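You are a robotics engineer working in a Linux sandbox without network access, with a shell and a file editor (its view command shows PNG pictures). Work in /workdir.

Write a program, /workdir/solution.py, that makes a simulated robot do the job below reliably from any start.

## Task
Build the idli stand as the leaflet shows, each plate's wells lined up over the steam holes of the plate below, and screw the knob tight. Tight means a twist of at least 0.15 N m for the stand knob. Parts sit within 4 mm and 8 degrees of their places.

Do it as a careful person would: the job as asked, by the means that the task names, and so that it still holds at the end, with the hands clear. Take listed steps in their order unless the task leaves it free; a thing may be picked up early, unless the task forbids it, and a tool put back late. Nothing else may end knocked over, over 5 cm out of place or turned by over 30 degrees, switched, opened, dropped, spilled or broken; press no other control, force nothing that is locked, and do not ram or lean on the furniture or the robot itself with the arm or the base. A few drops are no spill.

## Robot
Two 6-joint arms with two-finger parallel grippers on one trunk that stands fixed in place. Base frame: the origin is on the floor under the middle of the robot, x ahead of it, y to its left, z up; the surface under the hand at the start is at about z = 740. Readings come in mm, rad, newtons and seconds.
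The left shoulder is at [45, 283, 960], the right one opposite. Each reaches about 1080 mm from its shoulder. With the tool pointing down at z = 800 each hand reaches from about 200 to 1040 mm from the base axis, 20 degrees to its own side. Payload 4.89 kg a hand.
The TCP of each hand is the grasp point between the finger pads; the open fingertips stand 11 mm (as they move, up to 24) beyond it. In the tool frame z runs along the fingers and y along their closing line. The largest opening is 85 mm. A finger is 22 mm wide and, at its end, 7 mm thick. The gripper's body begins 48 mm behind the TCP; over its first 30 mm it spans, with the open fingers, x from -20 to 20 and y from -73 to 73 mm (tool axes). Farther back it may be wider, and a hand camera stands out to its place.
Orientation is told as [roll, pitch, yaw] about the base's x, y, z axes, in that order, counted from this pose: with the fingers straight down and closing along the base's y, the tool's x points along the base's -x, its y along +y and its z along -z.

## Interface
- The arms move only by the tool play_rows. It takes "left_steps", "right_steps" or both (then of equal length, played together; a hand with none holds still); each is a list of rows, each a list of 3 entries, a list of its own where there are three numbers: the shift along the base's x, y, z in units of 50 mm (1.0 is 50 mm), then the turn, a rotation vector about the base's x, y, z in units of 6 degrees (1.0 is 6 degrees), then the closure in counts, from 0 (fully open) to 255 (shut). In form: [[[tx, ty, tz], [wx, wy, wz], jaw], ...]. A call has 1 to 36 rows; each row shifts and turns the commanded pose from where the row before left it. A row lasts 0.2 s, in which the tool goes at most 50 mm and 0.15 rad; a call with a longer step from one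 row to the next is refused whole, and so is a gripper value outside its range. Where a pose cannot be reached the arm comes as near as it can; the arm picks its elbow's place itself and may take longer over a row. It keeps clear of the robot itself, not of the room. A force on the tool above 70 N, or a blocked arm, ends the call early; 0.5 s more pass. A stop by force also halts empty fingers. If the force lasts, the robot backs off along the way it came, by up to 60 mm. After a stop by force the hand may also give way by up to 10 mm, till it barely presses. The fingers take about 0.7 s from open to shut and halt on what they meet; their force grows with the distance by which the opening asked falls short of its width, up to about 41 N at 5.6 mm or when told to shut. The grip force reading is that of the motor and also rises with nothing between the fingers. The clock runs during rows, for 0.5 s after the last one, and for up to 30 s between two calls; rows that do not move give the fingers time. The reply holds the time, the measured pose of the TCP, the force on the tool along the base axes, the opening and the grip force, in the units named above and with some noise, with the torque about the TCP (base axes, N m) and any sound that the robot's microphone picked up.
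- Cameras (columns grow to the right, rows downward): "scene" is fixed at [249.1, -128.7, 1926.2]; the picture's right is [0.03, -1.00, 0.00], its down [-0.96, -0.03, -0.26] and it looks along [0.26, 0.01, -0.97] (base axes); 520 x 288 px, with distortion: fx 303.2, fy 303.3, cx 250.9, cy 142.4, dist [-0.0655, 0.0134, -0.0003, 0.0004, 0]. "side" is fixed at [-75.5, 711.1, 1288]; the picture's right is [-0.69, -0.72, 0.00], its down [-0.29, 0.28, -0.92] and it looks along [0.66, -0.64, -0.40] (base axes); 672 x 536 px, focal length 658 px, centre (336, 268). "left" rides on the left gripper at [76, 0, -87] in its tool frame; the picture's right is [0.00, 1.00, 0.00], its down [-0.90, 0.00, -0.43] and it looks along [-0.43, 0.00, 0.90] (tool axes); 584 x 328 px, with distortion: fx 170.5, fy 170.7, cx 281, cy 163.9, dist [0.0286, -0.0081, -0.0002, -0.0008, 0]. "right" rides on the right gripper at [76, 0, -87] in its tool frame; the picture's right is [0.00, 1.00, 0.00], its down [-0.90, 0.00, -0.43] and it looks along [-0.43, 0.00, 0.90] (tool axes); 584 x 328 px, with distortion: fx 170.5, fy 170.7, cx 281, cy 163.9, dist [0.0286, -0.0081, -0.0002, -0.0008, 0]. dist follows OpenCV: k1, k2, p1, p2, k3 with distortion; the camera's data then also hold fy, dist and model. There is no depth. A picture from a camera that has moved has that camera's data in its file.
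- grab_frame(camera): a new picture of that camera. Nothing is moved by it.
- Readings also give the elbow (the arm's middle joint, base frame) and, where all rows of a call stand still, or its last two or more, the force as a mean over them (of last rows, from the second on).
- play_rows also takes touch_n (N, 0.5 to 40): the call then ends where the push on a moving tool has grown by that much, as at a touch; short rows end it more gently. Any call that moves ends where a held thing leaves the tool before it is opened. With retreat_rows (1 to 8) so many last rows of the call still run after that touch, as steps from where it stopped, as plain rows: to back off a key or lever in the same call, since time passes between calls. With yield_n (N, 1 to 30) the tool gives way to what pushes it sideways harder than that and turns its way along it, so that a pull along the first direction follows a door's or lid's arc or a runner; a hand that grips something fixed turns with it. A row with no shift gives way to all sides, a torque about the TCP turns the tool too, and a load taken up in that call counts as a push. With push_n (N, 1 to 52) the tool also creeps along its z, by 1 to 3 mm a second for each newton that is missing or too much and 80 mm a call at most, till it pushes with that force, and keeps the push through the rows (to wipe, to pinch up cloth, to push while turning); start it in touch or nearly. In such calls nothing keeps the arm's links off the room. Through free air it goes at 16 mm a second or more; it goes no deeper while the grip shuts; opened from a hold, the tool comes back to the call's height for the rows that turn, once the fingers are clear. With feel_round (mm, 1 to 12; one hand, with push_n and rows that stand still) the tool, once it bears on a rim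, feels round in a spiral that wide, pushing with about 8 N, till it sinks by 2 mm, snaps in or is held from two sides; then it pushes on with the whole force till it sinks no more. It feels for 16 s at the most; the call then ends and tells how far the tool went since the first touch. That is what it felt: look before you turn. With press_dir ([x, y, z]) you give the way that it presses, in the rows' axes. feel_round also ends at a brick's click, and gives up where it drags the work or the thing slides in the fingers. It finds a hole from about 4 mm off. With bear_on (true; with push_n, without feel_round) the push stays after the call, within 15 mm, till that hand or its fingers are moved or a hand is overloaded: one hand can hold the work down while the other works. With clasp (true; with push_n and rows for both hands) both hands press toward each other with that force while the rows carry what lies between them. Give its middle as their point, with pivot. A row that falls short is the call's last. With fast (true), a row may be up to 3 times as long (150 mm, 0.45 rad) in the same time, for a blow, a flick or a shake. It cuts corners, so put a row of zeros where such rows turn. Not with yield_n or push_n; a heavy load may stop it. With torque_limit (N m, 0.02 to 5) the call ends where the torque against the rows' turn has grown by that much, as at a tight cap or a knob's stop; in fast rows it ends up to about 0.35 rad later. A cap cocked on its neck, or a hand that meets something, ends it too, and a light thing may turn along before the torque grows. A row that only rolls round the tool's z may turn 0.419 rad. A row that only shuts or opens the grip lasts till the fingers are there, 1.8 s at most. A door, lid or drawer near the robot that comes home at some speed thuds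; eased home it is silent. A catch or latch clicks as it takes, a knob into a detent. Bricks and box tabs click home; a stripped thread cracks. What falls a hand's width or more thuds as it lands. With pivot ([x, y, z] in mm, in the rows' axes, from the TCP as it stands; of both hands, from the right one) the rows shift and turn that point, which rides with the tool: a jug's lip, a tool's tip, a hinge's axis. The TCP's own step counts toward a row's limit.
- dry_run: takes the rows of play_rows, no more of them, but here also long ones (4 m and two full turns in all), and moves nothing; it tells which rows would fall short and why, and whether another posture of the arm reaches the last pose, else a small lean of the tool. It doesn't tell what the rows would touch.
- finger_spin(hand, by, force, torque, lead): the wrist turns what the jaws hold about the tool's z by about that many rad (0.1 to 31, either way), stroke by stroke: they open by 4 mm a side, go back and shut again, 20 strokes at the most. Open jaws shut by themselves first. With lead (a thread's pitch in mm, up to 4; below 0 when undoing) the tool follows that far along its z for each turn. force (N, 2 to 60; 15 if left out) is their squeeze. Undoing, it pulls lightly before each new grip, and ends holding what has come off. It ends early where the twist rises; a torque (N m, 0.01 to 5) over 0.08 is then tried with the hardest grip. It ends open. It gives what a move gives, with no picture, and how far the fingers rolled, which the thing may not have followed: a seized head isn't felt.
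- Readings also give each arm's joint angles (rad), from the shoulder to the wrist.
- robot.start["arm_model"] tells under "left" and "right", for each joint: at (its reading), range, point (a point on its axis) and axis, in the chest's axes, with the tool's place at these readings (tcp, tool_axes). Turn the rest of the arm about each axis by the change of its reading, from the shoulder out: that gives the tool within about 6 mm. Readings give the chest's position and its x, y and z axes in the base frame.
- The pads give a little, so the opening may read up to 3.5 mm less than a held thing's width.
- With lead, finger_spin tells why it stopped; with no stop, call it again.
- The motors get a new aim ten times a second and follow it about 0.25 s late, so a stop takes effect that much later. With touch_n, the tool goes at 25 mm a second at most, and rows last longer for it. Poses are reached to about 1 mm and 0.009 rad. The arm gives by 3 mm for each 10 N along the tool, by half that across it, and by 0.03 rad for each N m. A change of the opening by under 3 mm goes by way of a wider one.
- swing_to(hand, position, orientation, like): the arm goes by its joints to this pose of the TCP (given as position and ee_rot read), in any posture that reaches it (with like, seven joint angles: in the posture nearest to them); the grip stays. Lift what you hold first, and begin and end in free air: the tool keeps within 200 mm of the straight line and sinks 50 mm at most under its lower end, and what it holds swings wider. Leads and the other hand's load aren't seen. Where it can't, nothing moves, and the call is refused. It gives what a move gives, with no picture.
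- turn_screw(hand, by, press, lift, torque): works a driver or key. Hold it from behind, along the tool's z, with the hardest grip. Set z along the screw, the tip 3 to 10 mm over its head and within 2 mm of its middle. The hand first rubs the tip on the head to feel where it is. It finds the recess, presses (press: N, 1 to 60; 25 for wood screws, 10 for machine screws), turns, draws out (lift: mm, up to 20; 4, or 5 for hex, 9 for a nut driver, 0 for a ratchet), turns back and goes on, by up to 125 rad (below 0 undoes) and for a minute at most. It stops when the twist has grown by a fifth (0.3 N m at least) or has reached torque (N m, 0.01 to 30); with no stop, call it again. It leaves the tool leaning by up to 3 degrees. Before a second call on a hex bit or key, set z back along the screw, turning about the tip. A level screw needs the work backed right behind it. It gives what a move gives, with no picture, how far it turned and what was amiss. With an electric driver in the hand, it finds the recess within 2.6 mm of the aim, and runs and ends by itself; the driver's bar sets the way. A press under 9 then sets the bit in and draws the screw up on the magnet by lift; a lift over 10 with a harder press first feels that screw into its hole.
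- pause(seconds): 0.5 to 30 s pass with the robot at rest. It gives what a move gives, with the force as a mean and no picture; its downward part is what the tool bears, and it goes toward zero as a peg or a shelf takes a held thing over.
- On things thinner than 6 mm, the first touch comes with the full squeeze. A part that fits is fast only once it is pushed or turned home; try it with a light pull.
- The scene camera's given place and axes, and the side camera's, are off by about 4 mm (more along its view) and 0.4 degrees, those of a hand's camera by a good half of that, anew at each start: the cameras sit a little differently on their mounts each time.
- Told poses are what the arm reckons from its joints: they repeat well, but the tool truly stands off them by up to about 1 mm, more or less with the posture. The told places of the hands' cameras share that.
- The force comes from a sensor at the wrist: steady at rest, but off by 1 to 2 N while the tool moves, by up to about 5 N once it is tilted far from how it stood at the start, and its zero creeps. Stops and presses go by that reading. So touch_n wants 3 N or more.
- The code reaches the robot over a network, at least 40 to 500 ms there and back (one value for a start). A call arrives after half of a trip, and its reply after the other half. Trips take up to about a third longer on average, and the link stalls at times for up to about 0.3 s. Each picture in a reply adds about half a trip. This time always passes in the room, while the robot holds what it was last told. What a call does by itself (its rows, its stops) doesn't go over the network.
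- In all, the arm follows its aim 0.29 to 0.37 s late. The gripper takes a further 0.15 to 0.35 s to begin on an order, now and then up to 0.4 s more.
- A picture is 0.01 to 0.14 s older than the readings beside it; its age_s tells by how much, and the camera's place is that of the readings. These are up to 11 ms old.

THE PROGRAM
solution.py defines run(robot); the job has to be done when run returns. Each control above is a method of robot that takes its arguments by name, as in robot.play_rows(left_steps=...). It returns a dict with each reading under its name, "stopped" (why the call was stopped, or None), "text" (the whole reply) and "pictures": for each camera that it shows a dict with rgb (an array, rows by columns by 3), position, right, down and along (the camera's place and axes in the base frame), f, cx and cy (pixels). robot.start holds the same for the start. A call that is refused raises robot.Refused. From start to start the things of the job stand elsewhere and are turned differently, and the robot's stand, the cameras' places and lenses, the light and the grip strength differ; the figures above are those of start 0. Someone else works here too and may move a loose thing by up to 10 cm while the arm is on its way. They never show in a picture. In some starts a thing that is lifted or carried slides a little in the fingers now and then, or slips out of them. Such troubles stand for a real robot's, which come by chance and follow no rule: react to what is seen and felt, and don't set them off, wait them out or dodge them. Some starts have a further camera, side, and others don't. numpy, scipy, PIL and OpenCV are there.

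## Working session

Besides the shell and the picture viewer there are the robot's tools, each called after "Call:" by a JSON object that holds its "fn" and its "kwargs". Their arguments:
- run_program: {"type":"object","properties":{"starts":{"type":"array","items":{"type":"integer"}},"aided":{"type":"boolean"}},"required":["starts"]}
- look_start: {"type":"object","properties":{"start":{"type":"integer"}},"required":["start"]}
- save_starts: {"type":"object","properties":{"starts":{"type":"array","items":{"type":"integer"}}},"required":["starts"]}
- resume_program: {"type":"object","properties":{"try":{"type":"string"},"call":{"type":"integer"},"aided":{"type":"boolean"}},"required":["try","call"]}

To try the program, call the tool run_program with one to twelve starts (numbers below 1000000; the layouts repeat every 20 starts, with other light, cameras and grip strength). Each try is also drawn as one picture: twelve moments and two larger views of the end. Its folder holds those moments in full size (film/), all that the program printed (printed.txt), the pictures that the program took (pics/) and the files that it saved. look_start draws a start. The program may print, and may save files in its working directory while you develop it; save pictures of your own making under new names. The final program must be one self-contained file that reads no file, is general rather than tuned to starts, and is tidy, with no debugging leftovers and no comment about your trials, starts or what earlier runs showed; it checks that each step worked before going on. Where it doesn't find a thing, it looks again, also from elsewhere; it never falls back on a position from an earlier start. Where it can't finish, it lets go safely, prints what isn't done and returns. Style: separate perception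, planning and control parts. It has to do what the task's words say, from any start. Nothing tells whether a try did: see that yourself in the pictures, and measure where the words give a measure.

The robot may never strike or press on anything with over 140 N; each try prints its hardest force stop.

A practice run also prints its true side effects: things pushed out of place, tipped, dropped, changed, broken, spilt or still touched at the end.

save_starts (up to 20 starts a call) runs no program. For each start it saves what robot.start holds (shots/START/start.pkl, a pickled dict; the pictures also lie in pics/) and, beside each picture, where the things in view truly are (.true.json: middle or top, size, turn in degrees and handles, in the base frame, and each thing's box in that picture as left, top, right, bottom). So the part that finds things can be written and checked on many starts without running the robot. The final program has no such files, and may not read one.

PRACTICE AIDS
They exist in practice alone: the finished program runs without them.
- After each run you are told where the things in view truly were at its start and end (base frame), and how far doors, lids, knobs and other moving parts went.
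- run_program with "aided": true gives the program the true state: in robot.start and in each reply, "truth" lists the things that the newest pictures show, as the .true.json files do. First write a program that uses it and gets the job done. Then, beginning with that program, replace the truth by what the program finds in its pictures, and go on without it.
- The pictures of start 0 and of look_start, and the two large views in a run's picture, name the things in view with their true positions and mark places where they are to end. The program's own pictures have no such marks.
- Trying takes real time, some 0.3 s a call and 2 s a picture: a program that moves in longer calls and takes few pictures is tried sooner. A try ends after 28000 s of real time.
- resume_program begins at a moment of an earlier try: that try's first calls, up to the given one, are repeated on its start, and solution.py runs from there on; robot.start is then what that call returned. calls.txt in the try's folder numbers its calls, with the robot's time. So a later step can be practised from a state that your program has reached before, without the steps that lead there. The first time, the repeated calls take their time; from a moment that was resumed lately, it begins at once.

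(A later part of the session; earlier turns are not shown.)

```bash
cd /workdir && cat src/0_head.py src/1_perception.py
```

```text
"""Builds the idli stand: spacer, plate, spacer, plate, spacer, plate, knob, and screws the knob tight.

Lengths are in mm, angles in rad, all in the base frame unless said otherwise. The file has five parts:
the things' dimensions, perception, planning, control, and the job itself.
"""
from contextlib import suppress
from copy import copy
from dataclasses import dataclass, field
from itertools import combinations, islice, permutations

import cv2
import numpy as np
from scipy import ndimage
from scipy.cluster.hierarchy import fclusterdata
from scipy.optimize import least_squares, minimize
from scipy.spatial.transform import Rotation

# ======================================================================================================
# The things of the job
# ======================================================================================================

UP = np.array([0.0, 0.0, 1.0])
QUARTER = np.pi / 2
TABLE_GUESS = 740.0


@dataclass(frozen=True)
class Kind:
    """A kind of part. Heights count from the table when the part stands on it."""
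    name: str
    radius: float
    height: float
    mouth: float        # where its bore begins
    grip_back: float    # the TCP holds it from this far behind its axis ...
    grip_height: float  # ... and at this height
    widths: tuple       # least and greatest opening while it is held


SPACER = Kind('spacer', 9.0, 20.0, 0.0, 9.0, 32.0, (16.0, 19.5))
PLATE = Kind('plate', 92.0, 28.0, 8.0, 5.5, 45.5, (18.0, 21.5))
KNOB = Kind('knob', 15.5, 27.0, 0.0, 8.0, 33.0, (26.0, 32.5))
FOOT = Kind('foot', 78.0, 8.0, 0.0, 9.0, 48.0, (2.0, 8.0))

BUILD_ORDER = (SPACER, PLATE, SPACER, PLATE, SPACER, PLATE, KNOB)
ROD_TOP = 142.0
RING_INNER, RING_TOP, SPOKE_HALF_WIDTH = 66.0, 4.0, 7.5
SHEET_TOP, RIM_TOP = 17.4, 22.0
WELL_RADIUS, WELL_FLOOR = 33.0, 2.0
HUB = np.array([0.0, 0.0, PLATE.mouth])
KNOB_HEAD_BOTTOM, KNOB_HEAD_TOP, KNOB_HEAD_RADIUS = 12.0, 26.5, 14.5
KNOB_LOBE, KNOB_ACROSS_FLATS = np.pi / 4, 28.7
KNOB_FREE_FALL = 8.5      # the knob goes this far down the rod before its thread takes
LEAFLET_WIDTH, LEAFLET_HEIGHT, LEAFLET_DEPTH, LEAFLET_LEAN = 420.0, 265.0, 193.0, np.radians(26)


def unit(angle):
    """The level unit vector at this angle from the base's x."""
    angle = np.asarray(angle, float)
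    return np.stack([np.cos(angle), np.sin(angle), np.zeros_like(angle)], -1)


def turn(vector):
    """The matrix of a rotation vector."""
    return Rotation.from_rotvec(vector).as_matrix()


def wrap(angle, period=2 * np.pi):
    return (angle + period / 2) % period - period / 2


def gap(a, b):
    """The level distance between points."""
    return np.linalg.norm(np.asarray(a)[..., :2] - np.asarray(b)[..., :2], axis=-1)


# The wells and the steam holes in a plate's own frame.
WELLS = 50 * unit(QUARTER * np.arange(4))
HOLES = np.array([radius * unit(QUARTER * (cluster + 0.5) + np.radians(side)) + SHEET_TOP * UP
                  for cluster in range(4)
                  for radius, side in ((58, 0), (68, -4), (68, 4), (78, -7), (78, 0), (78, 7))])


@dataclass(frozen=True, eq=False)
class Pose:
    position: np.ndarray
    axes: np.ndarray = field(default_factory=lambda: np.eye(3))

    @staticmethod
    def level(position, yaw=0.0):
        return Pose(np.array(position, float), turn(yaw * UP))

    @property
    def yaw(self):
        return np.arctan2(self.axes[1, 0], self.axes[0, 0])

    @property
    def tilt(self):
        return np.arccos(np.clip(self.axes[2, 2], -1, 1))

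    def __matmul__(self, other):
        return Pose(self.place(other.position), self.axes @ other.axes)

    def place(self, points):
        return np.asarray(points) @ self.axes.T + self.position

    def inverse(self):
        return Pose(-self.axes.T @ self.position, self.axes.T)

    def shifted(self, by):
        return Pose(self.position + by, self.axes)

    def at_height(self, z):
        return self.shifted((z - self.position[2]) * UP)

    def nudged(self, change):
        """Shifted and turned along its own axes by six numbers."""
        return self @ Pose(np.asarray(change[:3], float), turn(change[3:]))


def rest_height(kind, axes):
    """How high the middle of a part is when it rests on the table, on an end or on its side."""
    if abs(axes[2, 2]) > 0.5:
        return kind.height / 2
    return KNOB_HEAD_RADIUS if kind is KNOB else kind.radius


@dataclass(eq=False)
class Part:
    """A part and where it is: the pose of the middle of its underside."""
    kind: Kind
    pose: Pose
    perched: bool = False     # it rests on another thing
    checked: bool = True      # it is known which way up it is

    @staticmethod
    def resting(kind, spot, axes):
        """A part that rests on the table with its middle over this spot."""
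        return Part(kind, Pose(spot + rest_height(kind, axes) * UP - kind.height / 2 * axes[:, 2], axes))

    @property
    def position(self):
        return self.pose.position

    @property
    def middle(self):
        return self.pose.place(self.kind.height / 2 * UP)

    @property
    def upright(self):
        return self.pose.tilt < 0.05 and not self.perched


# ======================================================================================================
# Perception
# ======================================================================================================

class Picture:
    """A hand camera's picture, with what is needed to map the room into it."""

    def __init__(self, data, tool, opening, mount):
        self.data = data
        self.tool = tool
        self.told = Pose(np.array(data['position'], float),
                         np.column_stack([data['right'], data['down'], data['along']]))
        self.camera = self.told.nudged(mount)
        self.red, self.green = (data['rgb'][:, :, channel].astype(np.float32) for channel in (0, 1))
        self.clear = np.zeros(self.red.shape, np.float32)
        self.clear[2:-2, 2:-2] = 1
        finger = opening / 2 + 12
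        self.hide(tool.place([(x, side * y, z) for side in (-1, 1)
                              for x, y, z in ((14, finger, 27), (20, finger + 35, -25), (20, 80, -48),
                                              (20, 80, -70), (-40, 80, -70))]))

    def hide(self, points):
        """Rules out what the convex body with these corners covers."""
        cv2.fillConvexPoly(self.clear, cv2.convexHull(np.rint(self.project(points)).astype(np.int32)), 0)

    def without(self, bodies):
        """A copy in which some convex bodies are ruled out."""
        picture = copy(self)
        picture.clear = self.clear.copy()
        for body in bodies:
            picture.hide(body)
        return picture

    def project(self, points, camera=None):
        camera = camera or self.camera
        local = (np.asarray(points, float) - camera.position) @ camera.axes
        x, y = (np.clip(local[..., i] / np.maximum(local[..., 2], 1e-3), -2.1, 2.1) for i in (0, 1))
        k1, k2, p1, p2, k3 = self.data.get('dist', np.zeros(5))
        r2 = np.minimum(x * x + y * y, 4.5)
        gain = 1 + r2 * (k1 + r2 * (k2 + r2 * k3))
        column = x * gain + 2 * p1 * x * y + p2 * (r2 + 2 * x * x)
        row = y * gain + 2 * p2 * x * y + p1 * (r2 + 2 * y * y)
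        return np.stack([self.data['f'] * column + self.data['cx'],
                         self.data.get('fy', self.data['f']) * row + self.data['cy']], -1)

    def sample(self, points, *images):
        """Whether each point of a two-dimensional array is in clear view, and the images' values there."""
        pixels = self.project(points).astype(np.float32)
        seen = cv2.remap(self.clear, pixels, None, cv2.INTER_NEAREST) > 0
        return [seen] + [cv2.remap(image, pixels, None, cv2.INTER_CUBIC, borderMode=cv2.BORDER_REPLICATE)
                         for image in images]

    def grain(self, points):
        """How many mm of a level surface one pixel covers at these points."""
        offset = np.asarray(points) - self.camera.position
        depth = np.maximum(offset @ self.camera.axes[:, 2], 1.0)
        return depth / self.data['f'] * np.sqrt(depth / np.maximum(-offset[..., 2], 1.0))

    def greyness(self):
        """0 on the table's red, 1 on what has no colour, whatever the light."""
        redness = (self.red - self.green) / (self.red + self.green + 8)
        table = redness[(redness > 0.17) & (self.clear > 0)]
        typical = np.median(table) if table.size > 500 else 0.3
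        return np.clip((0.85 * typical - redness) / (0.85 * typical - 0.08), 0, 1).astype(np.float32)


def grid(half, step):
    """Points on a square round the origin of the x-y plane; x grows with the first index."""
    count = int(round(half / step))
    x, y = np.mgrid[-count:count + 1, -count:count + 1] * float(step)
    return np.stack([x, y, np.zeros_like(x)], -1)


def summits(score, least, spacing):
    """The indices of a map's local maxima."""
    return np.argwhere((score > least) & (score == ndimage.maximum_filter(score, spacing)))


def mean_under(kernel, image, seen):
    """The mean of the seen part of a map under a kernel, and the share of the kernel that is seen."""
    kernel = kernel.astype(np.float32) / kernel.sum()
    share = cv2.filter2D(seen.astype(np.float32), -1, kernel, borderType=cv2.BORDER_CONSTANT)
    total = cv2.filter2D((image * seen).astype(np.float32), -1, kernel, borderType=cv2.BORDER_CONSTANT)
    return total / np.maximum(share, 1e-3), share


# ---- Finding parts on the table ----------------------------------------------------------------------

MAP_STEP = 2.0


def annulus(*bands):
    radius = np.linalg.norm(grid(max(outer for _, outer in bands), MAP_STEP), axis=-1)
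    return np.any([(inner <= radius) & (radius <= outer) for inner, outer in bands], axis=0)


# For each kind: the height to look at, where it is grey, where the table shows round it,
# the least contrast between the two, and the coarsest pixel that still shows it.
SIGNATURES = {
    PLATE: (RIM_TOP, annulus((0, 20), (82, 92)), annulus((94, 104)), 0.68, 7.0),
    FOOT: (RING_TOP, annulus((66, 78)), annulus((56, 65), (79, 87)), 0.5, 5.5),
    KNOB: (22.0, annulus((0, 15)), annulus((18, 26)), 0.62, 4.5),
    SPACER: (SPACER.height, annulus((0, 9)), annulus((11, 19)), 0.5, 4.0),
}


@dataclass
class Sighting:
    kind: Kind
    position: np.ndarray
    score: float
    grain: float


def sight_parts(picture, kind, centre, reach, fallen=False):
    """All parts of a kind that the picture shows within reach of a point on the table."""
    height, inside, outside, least, coarsest = SIGNATURES[kind]
    if fallen:
        height, least = 0.7 * height, 0.75 * least
    points = grid(reach + kind.radius + 20, MAP_STEP) + centre + height * UP
    seen, grey, red, green = picture.sample(points, picture.greyness(), picture.red, picture.green)
    (inner, inner_share), (outer, outer_share) = (mean_under(k, grey, seen) for k in (inside, outside))
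    grain = picture.grain(points)
    small = kind.radius < 30
    fits = (inner_share > (0.9 if small and not fallen else 0.55)) & (outer_share > 0.45) & (grain < coarsest)
    if small:
        image = green if kind is SPACER else red
        ratio = mean_under(inside, image, seen)[0] / np.maximum(mean_under(outside, image, seen)[0], 1)
        solid = ndimage.maximum_filter(ndimage.minimum_filter(grey * seen, 4), 5) > 0.55
        fits &= solid & (outer < 0.3) & (ratio > 1.2 if kind is SPACER else ratio < 0.95)
    if kind is SPACER and not fallen:
        bore, face = (mean_under(annulus(band), green, seen)[0] for band in ((0, 2), (4, 7.5)))
        fits &= ndimage.binary_dilation(bore < 0.93 * face)
    score = np.where(fits & (gap(points, centre) < reach), inner - outer, 0)
    found = [Sighting(kind, points[i, j] - height * UP, score[i, j], grain[i, j])
             for i, j in summits(score, least, 15)]
    if kind is SPACER:
        found = [s for s in found if not sight_parts(picture, KNOB, s.position, 22)]
    return found


def hidden_by_rod(picture, sighting, foot):
    """Whether the sighting is only the bright rod, seen against the table."""
    rod = picture.project(foot + np.linspace(0, ROD_TOP, 60)[:, None] * UP)
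    spot = picture.project(sighting.position + SIGNATURES[sighting.kind][0] * UP)
    return np.linalg.norm(rod - spot, axis=1).min() < 6


def shows_bare_table(picture, spot):
    """Whether the picture has a good view of a spot and shows nothing there."""
    seen, grey = picture.sample(grid(8, 2) + spot + 14 * UP, picture.greyness())
    return seen.all() and picture.grain(spot) < 4 and grey.max() < 0.5


def merge_sightings(sightings):
    """One position for each thing that was sighted, the surest first."""
    groups = []
    for sighting in sorted(sightings, key=lambda s: s.grain):
        for group in groups:
            if gap(group[0].position, sighting.position) < max(16, sighting.kind.radius):
                group.append(sighting)
                break
        else:
            groups.append([sighting])
    groups.sort(key=lambda group: -sum(s.score / s.grain for s in group))
    return [np.average([s.position for s in group], axis=0, weights=[s.score / s.grain ** 3 for s in group])
            for group in groups]


def map_room(pictures, table_z):
    """The table's bounds (least and greatest x and y) and the pose of the leaflet's front edge, or None."""
    step = 4.0
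    points = grid(900, step)[85:-45] + (650, 0, table_z)
    total, weight = np.zeros(points.shape[:2]), np.zeros(points.shape[:2])
    for picture in pictures:
        seen, grey = picture.sample(points, picture.greyness())
        trust = seen / picture.grain(points) ** 2
        total += trust * grey
        weight += trust
    seen = weight > 0
    grey = total / np.maximum(weight, 1e-9)
    labels, _ = ndimage.label(ndimage.binary_opening(seen & (grey < 0.5), iterations=3))
    top = points[labels == np.argmax(np.bincount(labels.ravel())[1:]) + 1]
    bounds = top[:, :2].min(0), top[:, :2].max(0)

    best, leaflet = 0.0, None
    for yaw in np.radians(np.arange(-12, 13, 1.5)):
        local = grid(LEAFLET_WIDTH / 2 + 60, step) @ turn(yaw * UP)
        depth, front, along = np.abs([local[..., 0] - 10, local[..., 0] + 10, local[..., 1]])
        sheet = mean_under((depth < 9) & (along < LEAFLET_WIDTH / 2), grey, seen)
        before = mean_under((front < 9) & (along < LEAFLET_WIDTH / 2), grey, seen)
        beside = mean_under((depth < 9) & (np.abs(along - LEAFLET_WIDTH / 2 - 25) < 20), grey, seen)
        score = (sheet[0] - np.maximum(before[0], 0.8 * beside[0])) * (sheet[1] > 0.7) * (before[1] > 0.7)
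        score *= points[..., 0] < bounds[1][0] - 80
        if score.max() > max(best, 0.5):
            best, leaflet = score.max(), Pose.level(points[np.unravel_index(score.argmax(), score.shape)], yaw)
    return bounds, leaflet


# ---- Measuring parts closely -------------------------------------------------------------------------

def dark_spots(picture, plate, half, least=0.006):
< truncated lines 355-449 >
...np.radians(np.arange(0, 360, 4))
        edges = [circle(FOOT.radius, RING_TOP, angles),
                 circle(RING_INNER, RING_TOP, angles[np.abs(wrap(angles, QUARTER)) > 0.22], -1)]
        for spoke in np.arange(4) * QUARTER:
            for side in (-1, 1):
                normal = side * unit(spoke + QUARTER)
                points = np.arange(26, 60, 6)[:, None] * unit(spoke) + SPOKE_HALF_WIDTH * normal + RING_TOP * UP
                edges.append((points, np.tile(normal, (len(points), 1))))
        return [np.concatenate(column) for column in zip(*edges)]
    angles = np.radians(np.arange(0, 360, 1 if kind is PLATE else 7.5))
    if kind is KNOB:
        facing = unit(angles) @ pose.inverse().place(eye) > KNOB_HEAD_RADIUS
        return circle(KNOB_HEAD_RADIUS, np.where(facing, KNOB_HEAD_BOTTOM, KNOB_HEAD_TOP), angles)
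    return circle(kind.radius, RIM_TOP if kind is PLATE else kind.height, angles)


def measure_outline(picture, kind, guess, reaches):
    """A level part's pose from its edges, and the shares of them that fit and that are in view."""
    image = picture.green - (0.6 if kind is SPACER else 1.0) * picture.red
    pose = guess
    for reach in reaches:
        local, facing = outline(kind, pose, picture.camera.position)
        points, normals = pose.place(local), facing @ pose.axes.T
        blur = max(0.4, 0.6 * np.median(picture.grain(points)))
        steps = np.arange(-reach - 3 * blur, reach + 3 * blur, 0.1)
        seen, profile = picture.sample(points[:, None] + steps[None, :, None] * normals[:, None], image)
        drop = -ndimage.gaussian_filter1d(profile, blur / 0.1, axis=1, order=1) * (np.abs(steps) <= reach)
        offsets, strength, seen = steps[drop.argmax(1)], drop.max(1) * blur / 0.1, seen.all(1)
        usable = seen & (strength > 3.0)
        if usable.sum() < 12:
            return pose, 0.0, seen.mean()
        spin = np.cross(local, facing)[:, 2]
        model = np.column_stack([facing[:, :2], spin, np.ones(len(spin))])[usable]
        fit = least_squares(lambda x: np.append(model @ x - offsets[usable], [0.1 * x[0], 0.1 * x[1], x[2], x[3]]),
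                            np.zeros(4), loss='cauchy', f_scale=max(0.5, reach / 4))
        pose = pose.nudged([*fit.x[:2], 0, 0, 0, fit.x[2]])
    return pose, np.sum(np.abs(fit.fun[:-4]) < 1.2) / seen.sum(), seen.mean()


def spoke_direction(picture, position):
    angles = np.radians(np.arange(360))
    points = position + RING_TOP * UP + np.arange(26, 60, 4)[:, None, None] * unit(angles)
    seen, grey = picture.sample(points, picture.greyness())
    return np.angle(np.sum(seen * (grey - grey[seen].mean()) * np.exp(4j * angles))) / 4


def measure(picture, kind, position):
    """The exact pose of an upright part that stands near this position, or None."""
    if kind is PLATE:
        found = measure_plate(picture, Pose.level(position))
        return found and Pose.level([*found[0].position[:2], position[2]], found[0].yaw)
    yaw = spoke_direction(picture, position) if kind is FOOT else 0.0
    pose, fitting, seen = measure_outline(picture, kind, Pose.level(position, yaw), (6, 4, 2.5, 2))
    return pose if fitting > 0.55 and seen > 0.4 else None


def stands_at(picture, part):
    """Whether a close picture shows a part just where it is thought to be."""
    if part.kind is not KNOB:
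        pose = measure(picture, part.kind, part.position)
        return bool(pose) and gap(pose.position, part.position) < 5
    across = np.array([-24, -9, 0, 9, 24])[:, None, None] * picture.camera.axes[:, 0]
    points = part.position + KNOB_HEAD_TOP * UP + across + grid(2, 1).reshape(1, -1, 3)
    redness = picture.sample(points, picture.red - picture.green)[1].mean(1)
    return redness[1:4].max() < 0.4 * redness[[0, 4]].max() and redness[[0, 4]].min() > redness[1:4].max()


# ---- Telling how a small part lies -------------------------------------------------------------------

KNOB_PIECES = (drum(8.7, 0, 10), np.vstack([ring(8.7, 10), drum(14.7, 13, KNOB_HEAD_TOP)]))


def shown_pieces(part, eye):
    """The corners of the convex pieces of a small part that stand out against the table."""
    if part.kind is KNOB:
        return [part.pose.place(piece) for piece in KNOB_PIECES]
    ends = part.pose.place([ring(SPACER.radius, 0), ring(SPACER.radius, SPACER.height)])
    if abs(part.pose.axes[2, 2]) > 0.5:
        return [ends[np.argmax(ends[:, 0, 2])]]
    normals = ring(1, 0) @ part.pose.axes.T      # bright steel is grey only where it doesn't mirror the table
    ray = (part.middle - eye) / np.linalg.norm(part.middle - eye)
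    facing = normals @ ray
    return [ends[:, (facing < 0.05) & (ray[2] - 2 * facing * normals[:, 2] > -0.3)].reshape(-1, 3)]


class Silhouette:
    """The piece of a picture round a small part, as a map of what is part and what is table."""
    FINER = 3

    def __init__(self, picture, kind, spot):
        self.picture = picture
        corners = picture.project(spot + drum(kind.radius + 17, 0, kind.height))
        self.origin = np.clip(corners.min(0), 0, np.array(picture.red.shape[::-1]) - 4).astype(int)
        far = np.maximum(corners.max(0).astype(int), self.origin + 4)
        window = np.s_[self.origin[1]:far[1], self.origin[0]:far[0]]
        self.seen = picture.clear[window]
        if kind is KNOB:
            redness = cv2.GaussianBlur(picture.red - picture.green, (0, 0), 0.7)[window]
            table = max(np.percentile(redness, 75), 10)
            self.cover = np.clip((0.45 * table - redness) / (0.25 * table), 0, 1)
            self.cover *= picture.green[window] < 2 * np.percentile(picture.green[window], 40)
        else:
            self.cover = picture.greyness()[window]

    def agreement(self, part):
        """What the part in this pose and the map share and cover in all; the part's area in view and in all."""
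        height, width = self.cover.shape
        mask = np.zeros((height * self.FINER, width * self.FINER), np.uint8)
        for piece in shown_pieces(part, self.picture.camera.position):
            pixels = (self.picture.project(piece) - self.origin + 0.5) * self.FINER - 0.5
            cv2.fillConvexPoly(mask, cv2.convexHull(np.rint(pixels * 16).astype(np.int32)), 255, cv2.LINE_8, 4)
        drawn = cv2.resize(mask, (width, height), interpolation=cv2.INTER_AREA).astype(np.float32) / 255
        near = self.seen * (cv2.blur(drawn, (9, 9)) > 0)
        return (2 * np.sum(near * drawn * self.cover), np.sum(near * (drawn ** 2 + self.cover ** 2)),
                np.sum(near * drawn), np.sum(drawn))


def fit_small_part(pictures, kind, spot):
    """The resting pose of a spacer or knob near a spot that fits the pictures best: (fit from 0 to 1, part)."""
    views = [Silhouette(picture, kind, spot) for picture in pictures]

    def placed(x, tilt):
        return Part.resting(kind, spot + (x[0], x[1], 0), turn(x[2] / 10 * UP) @ turn([0, tilt, 0]))

    def misfit(x, tilt):
        shared, covered, _, _ = np.sum([view.agreement(placed(x, tilt)) for view in views], axis=0)
        return 1 - shared / (covered + 10)

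    results = []
    for tilt in (0, QUARTER, np.pi) if kind is KNOB else (0, QUARTER):
        headings = np.arange(0, 2 * np.pi if kind is KNOB else np.pi, np.pi / 4) if tilt == QUARTER else [0]
        starts = [min(((x, y, 10 * heading) for x in (-6, 0, 6) for y in (-6, 0, 6)), key=lambda x: misfit(x, tilt))
                  for heading in headings]
        best = min((minimize(misfit, start, (tilt,), 'Nelder-Mead', options=dict(
            initial_simplex=start + 2.5 * np.eye(4, 3), xatol=0.1, fatol=0.001)) for start in starts),
            key=lambda fit: fit.fun)
        part = placed(best.x * (1, 1, tilt == QUARTER), tilt)
        _, _, in_view, area = np.sum([view.agreement(part) for view in views], axis=0)
        results.append(((1 - best.fun) * min(1, in_view / (0.55 * area + 1)), part))
    return max(results, key=lambda result: result[0])


# ---- Finding parts that have fallen onto other things ------------------------------------------------

def largest_stray(pictures, bounds, table_z):
    """The middle of the largest patch of the table that no picture shows bare, as a list of one spot or none."""
    points = grid(800, 5) + (*np.mean(bounds, axis=0), table_z + 20)
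    least = np.full(points.shape[:2], np.inf)
    for picture in pictures:
        seen, grey = picture.sample(points, picture.greyness())
        least = np.where(seen & (picture.grain(points) < 7), np.minimum(least, grey), least)
    inside = np.all((points[..., :2] > bounds[0] + 25) & (points[..., :2] < bounds[1] - 25), axis=-1)
    size = ndimage.gaussian_filter(np.where(inside & np.isfinite(least), least, 0.0), 7)
    return [points[np.unravel_index(size.argmax(), size.shape)] - 20 * UP] if size.max() > 0.2 else []


def guess_plates(picture, centre):
    """Poses, however tilted, of plates near a point that would explain three clusters of dark spots; best first."""
    spots = dark_spots(picture, Pose.level(centre + 15 * UP), 230, 0.045)[2]
    if len(spots) < 12:
        return []
    labels = fclusterdata(spots, 18, 'distance')
    clusters = [spots[labels == label].mean(0) for label in np.unique(labels) if 4 <= np.sum(labels == label) <= 8]
    model, guesses = HOLES.reshape(4, 6, 3).mean(1)[:3], []
    for a, b, c in permutations(clusters, 3):
        if np.cross(b - a, c - b)[2] > 0 and max(gap(a, b), gap(b, c)) < 190:
            rays = picture.camera.inverse().place([a, b, c])
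            _, turns, shifts = cv2.solveP3P(model, rays[:, :2] / rays[:, 2:], np.eye(3), None, cv2.SOLVEPNP_AP3P)
            poses = [picture.camera @ Pose(shift.ravel(), turn(vector.ravel()))
                     for vector, shift in zip(turns, shifts) if np.isfinite([vector, shift]).all()]
            guesses += [(len(match_holes(picture, pose, spots, 3.0)[0]), pose) for pose in poses
                        if pose.tilt < 1.25 and -20 < pose.position[2] - centre[2] < 150]
    return [pose for count, pose in sorted(guesses, key=lambda guess: -guess[0])[:12] if count >= 12]


def find_plates(pictures, centre):
    """The poses of the plates near a point on the table, however they lie; the surest first."""
    found = []
    for picture in pictures:
        fits = []
        for guess in guess_plates(picture, centre):
            if all(np.linalg.norm(guess.position - pose.position) > 25 for pose, _, _ in fits):
                fit = measure_plate(picture, guess, 5, ANY_WAY)
                fits += [fit] if fit and len(fit[1]) >= 17 else []
        found += [(len(holes) - np.mean(picture.grain(pose.place(holes))), pose) for pose, holes, _ in fits]
    plates = []
    for _, pose in sorted(found, key=lambda entry: -entry[0]):
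        if all(np.linalg.norm(pose.position - other.position) > 25 for other in plates):
            plates.append(pose)
    return plates


def floor_height(kind, points):
    """The height of the foot's or a plate's upper face at some points of its own frame."""
    if kind is FOOT:
        return np.full(len(points), RING_TOP / 2)
    inside = np.minimum(gap(points[:, None], WELLS).min(1) / WELL_RADIUS, 1)
    return WELL_FLOOR + (SHEET_TOP - WELL_FLOOR) * inside ** 2


def own_edges(kind):
    """Points along the edges that the bare foot or a bare plate shows from above."""
    angles = np.radians(np.arange(0, 360, 0.5))
    if kind is FOOT:
        rings = [circle(radius, z, angles)[0] for radius in (FOOT.radius, RING_INNER) for z in (0, RING_TOP)]
        spoke = np.array([(x, side * SPOKE_HALF_WIDTH, z) for x in np.arange(-RING_INNER, RING_INNER)
                          for side in (-1, 1) for z in (0, RING_TOP)])
        return np.vstack([*rings, spoke, spoke[:, [1, 0, 2]]])
    rings = [circle(PLATE.radius - inset, z, angles)[0] for inset, z in ((0, RIM_TOP), (3, RIM_TOP), (6, SHEET_TOP))]
    return np.vstack([*rings, *(well + circle(WELL_RADIUS, SHEET_TOP, angles)[0] for well in WELLS),
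                      *(hole + ring(1.5, 0) for hole in HOLES)])


class StrayEdges:
    """The sharp edges in a picture of the foot or a plate that are not that thing's own."""

    def __init__(self, picture, support):
        self.picture = picture
        hub = drum(15, RING_TOP, FOOT.height) if support.kind is FOOT else drum(11, SHEET_TOP, PLATE.height + 1)
        free = picture.without([support.pose.place(hub)]).clear
        for pixel in np.rint(picture.project(support.pose.place(own_edges(support.kind)))).astype(int):
            cv2.circle(free, pixel.tolist(), 1, 0, -1)
        shade = np.log(picture.green + 15)
        shade -= 0.8 * ndimage.gaussian_filter(shade, 2.5)
        slopes = [ndimage.gaussian_filter(shade, 0.6, order=order) for order in ((0, 1), (1, 0))]
        self.maps = np.dstack([free * slopes[0], free * slopes[1], free])

    def along_outline(self, corners, middles):
        """For a convex body at each of some nearby places: the shares of its outline with an edge, and in view."""
        centre = middles.mean(0)
        hull = cv2.convexHull(self.picture.project(centre + corners).astype(np.float32))[:, 0]
        hull = np.vstack([hull, hull[:1]])
        lengths = np.append(0, np.cumsum(np.linalg.norm(np.diff(hull, axis=0), axis=1)))
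        points = np.column_stack([np.interp(np.linspace(0, lengths[-1], 33), lengths, column) for column in hull.T])
        along = np.diff(points, axis=0)
        normals = along[:, ::-1] * (1, -1) / np.maximum(np.linalg.norm(along, axis=1, keepdims=True), 1e-6)
        pixels = points[:-1] + along / 2 + (self.picture.project(middles) - self.picture.project(centre))[:, None]
        values = cv2.remap(self.maps, pixels.astype(np.float32), None, cv2.INTER_LINEAR)
        return np.minimum(np.abs((values[..., :2] * normals).sum(-1)) / 0.12, 1).mean(1), values[..., 2].mean(1)


def find_perched(pictures, support, kind):
    """Ways in which a spacer or knob might lie on the foot or a plate: (how well the pictures bear it out, part)."""
    views = [StrayEdges(picture, support) for picture in pictures]
    corners = (np.vstack(KNOB_PIECES) if kind is KNOB else drum(kind.radius, 0, kind.height)) - kind.height / 2 * UP
    attitudes = [turn(QUARTER * unit(angle)) for angle in np.linspace(0, np.pi * (1 + (kind is KNOB)), 12, False)]
    attitudes += [np.eye(3), turn([np.pi, 0, 0])] if kind is KNOB else [np.eye(3)]
    cells, found = grid(90, 18).reshape(-1, 3), []
    for cell in cells[np.abs(gap(cells, HUB) - 51) < 37]:
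        points = cell + grid(9, 1.5).reshape(-1, 3)
        middles = support.pose.place(points + np.outer(floor_height(support.kind, points) + kind.radius, UP))
        for axes in attitudes:
            edged, seen = np.mean([view.along_outline(corners @ axes.T, middles) for view in views], axis=0)
            score = edged / (seen + 0.25)
            pose = Pose(middles[score.argmax()] - kind.height / 2 * axes[:, 2], axes)
            found.append((score.max(), Part(kind, pose, perched=True)))
    return found
```

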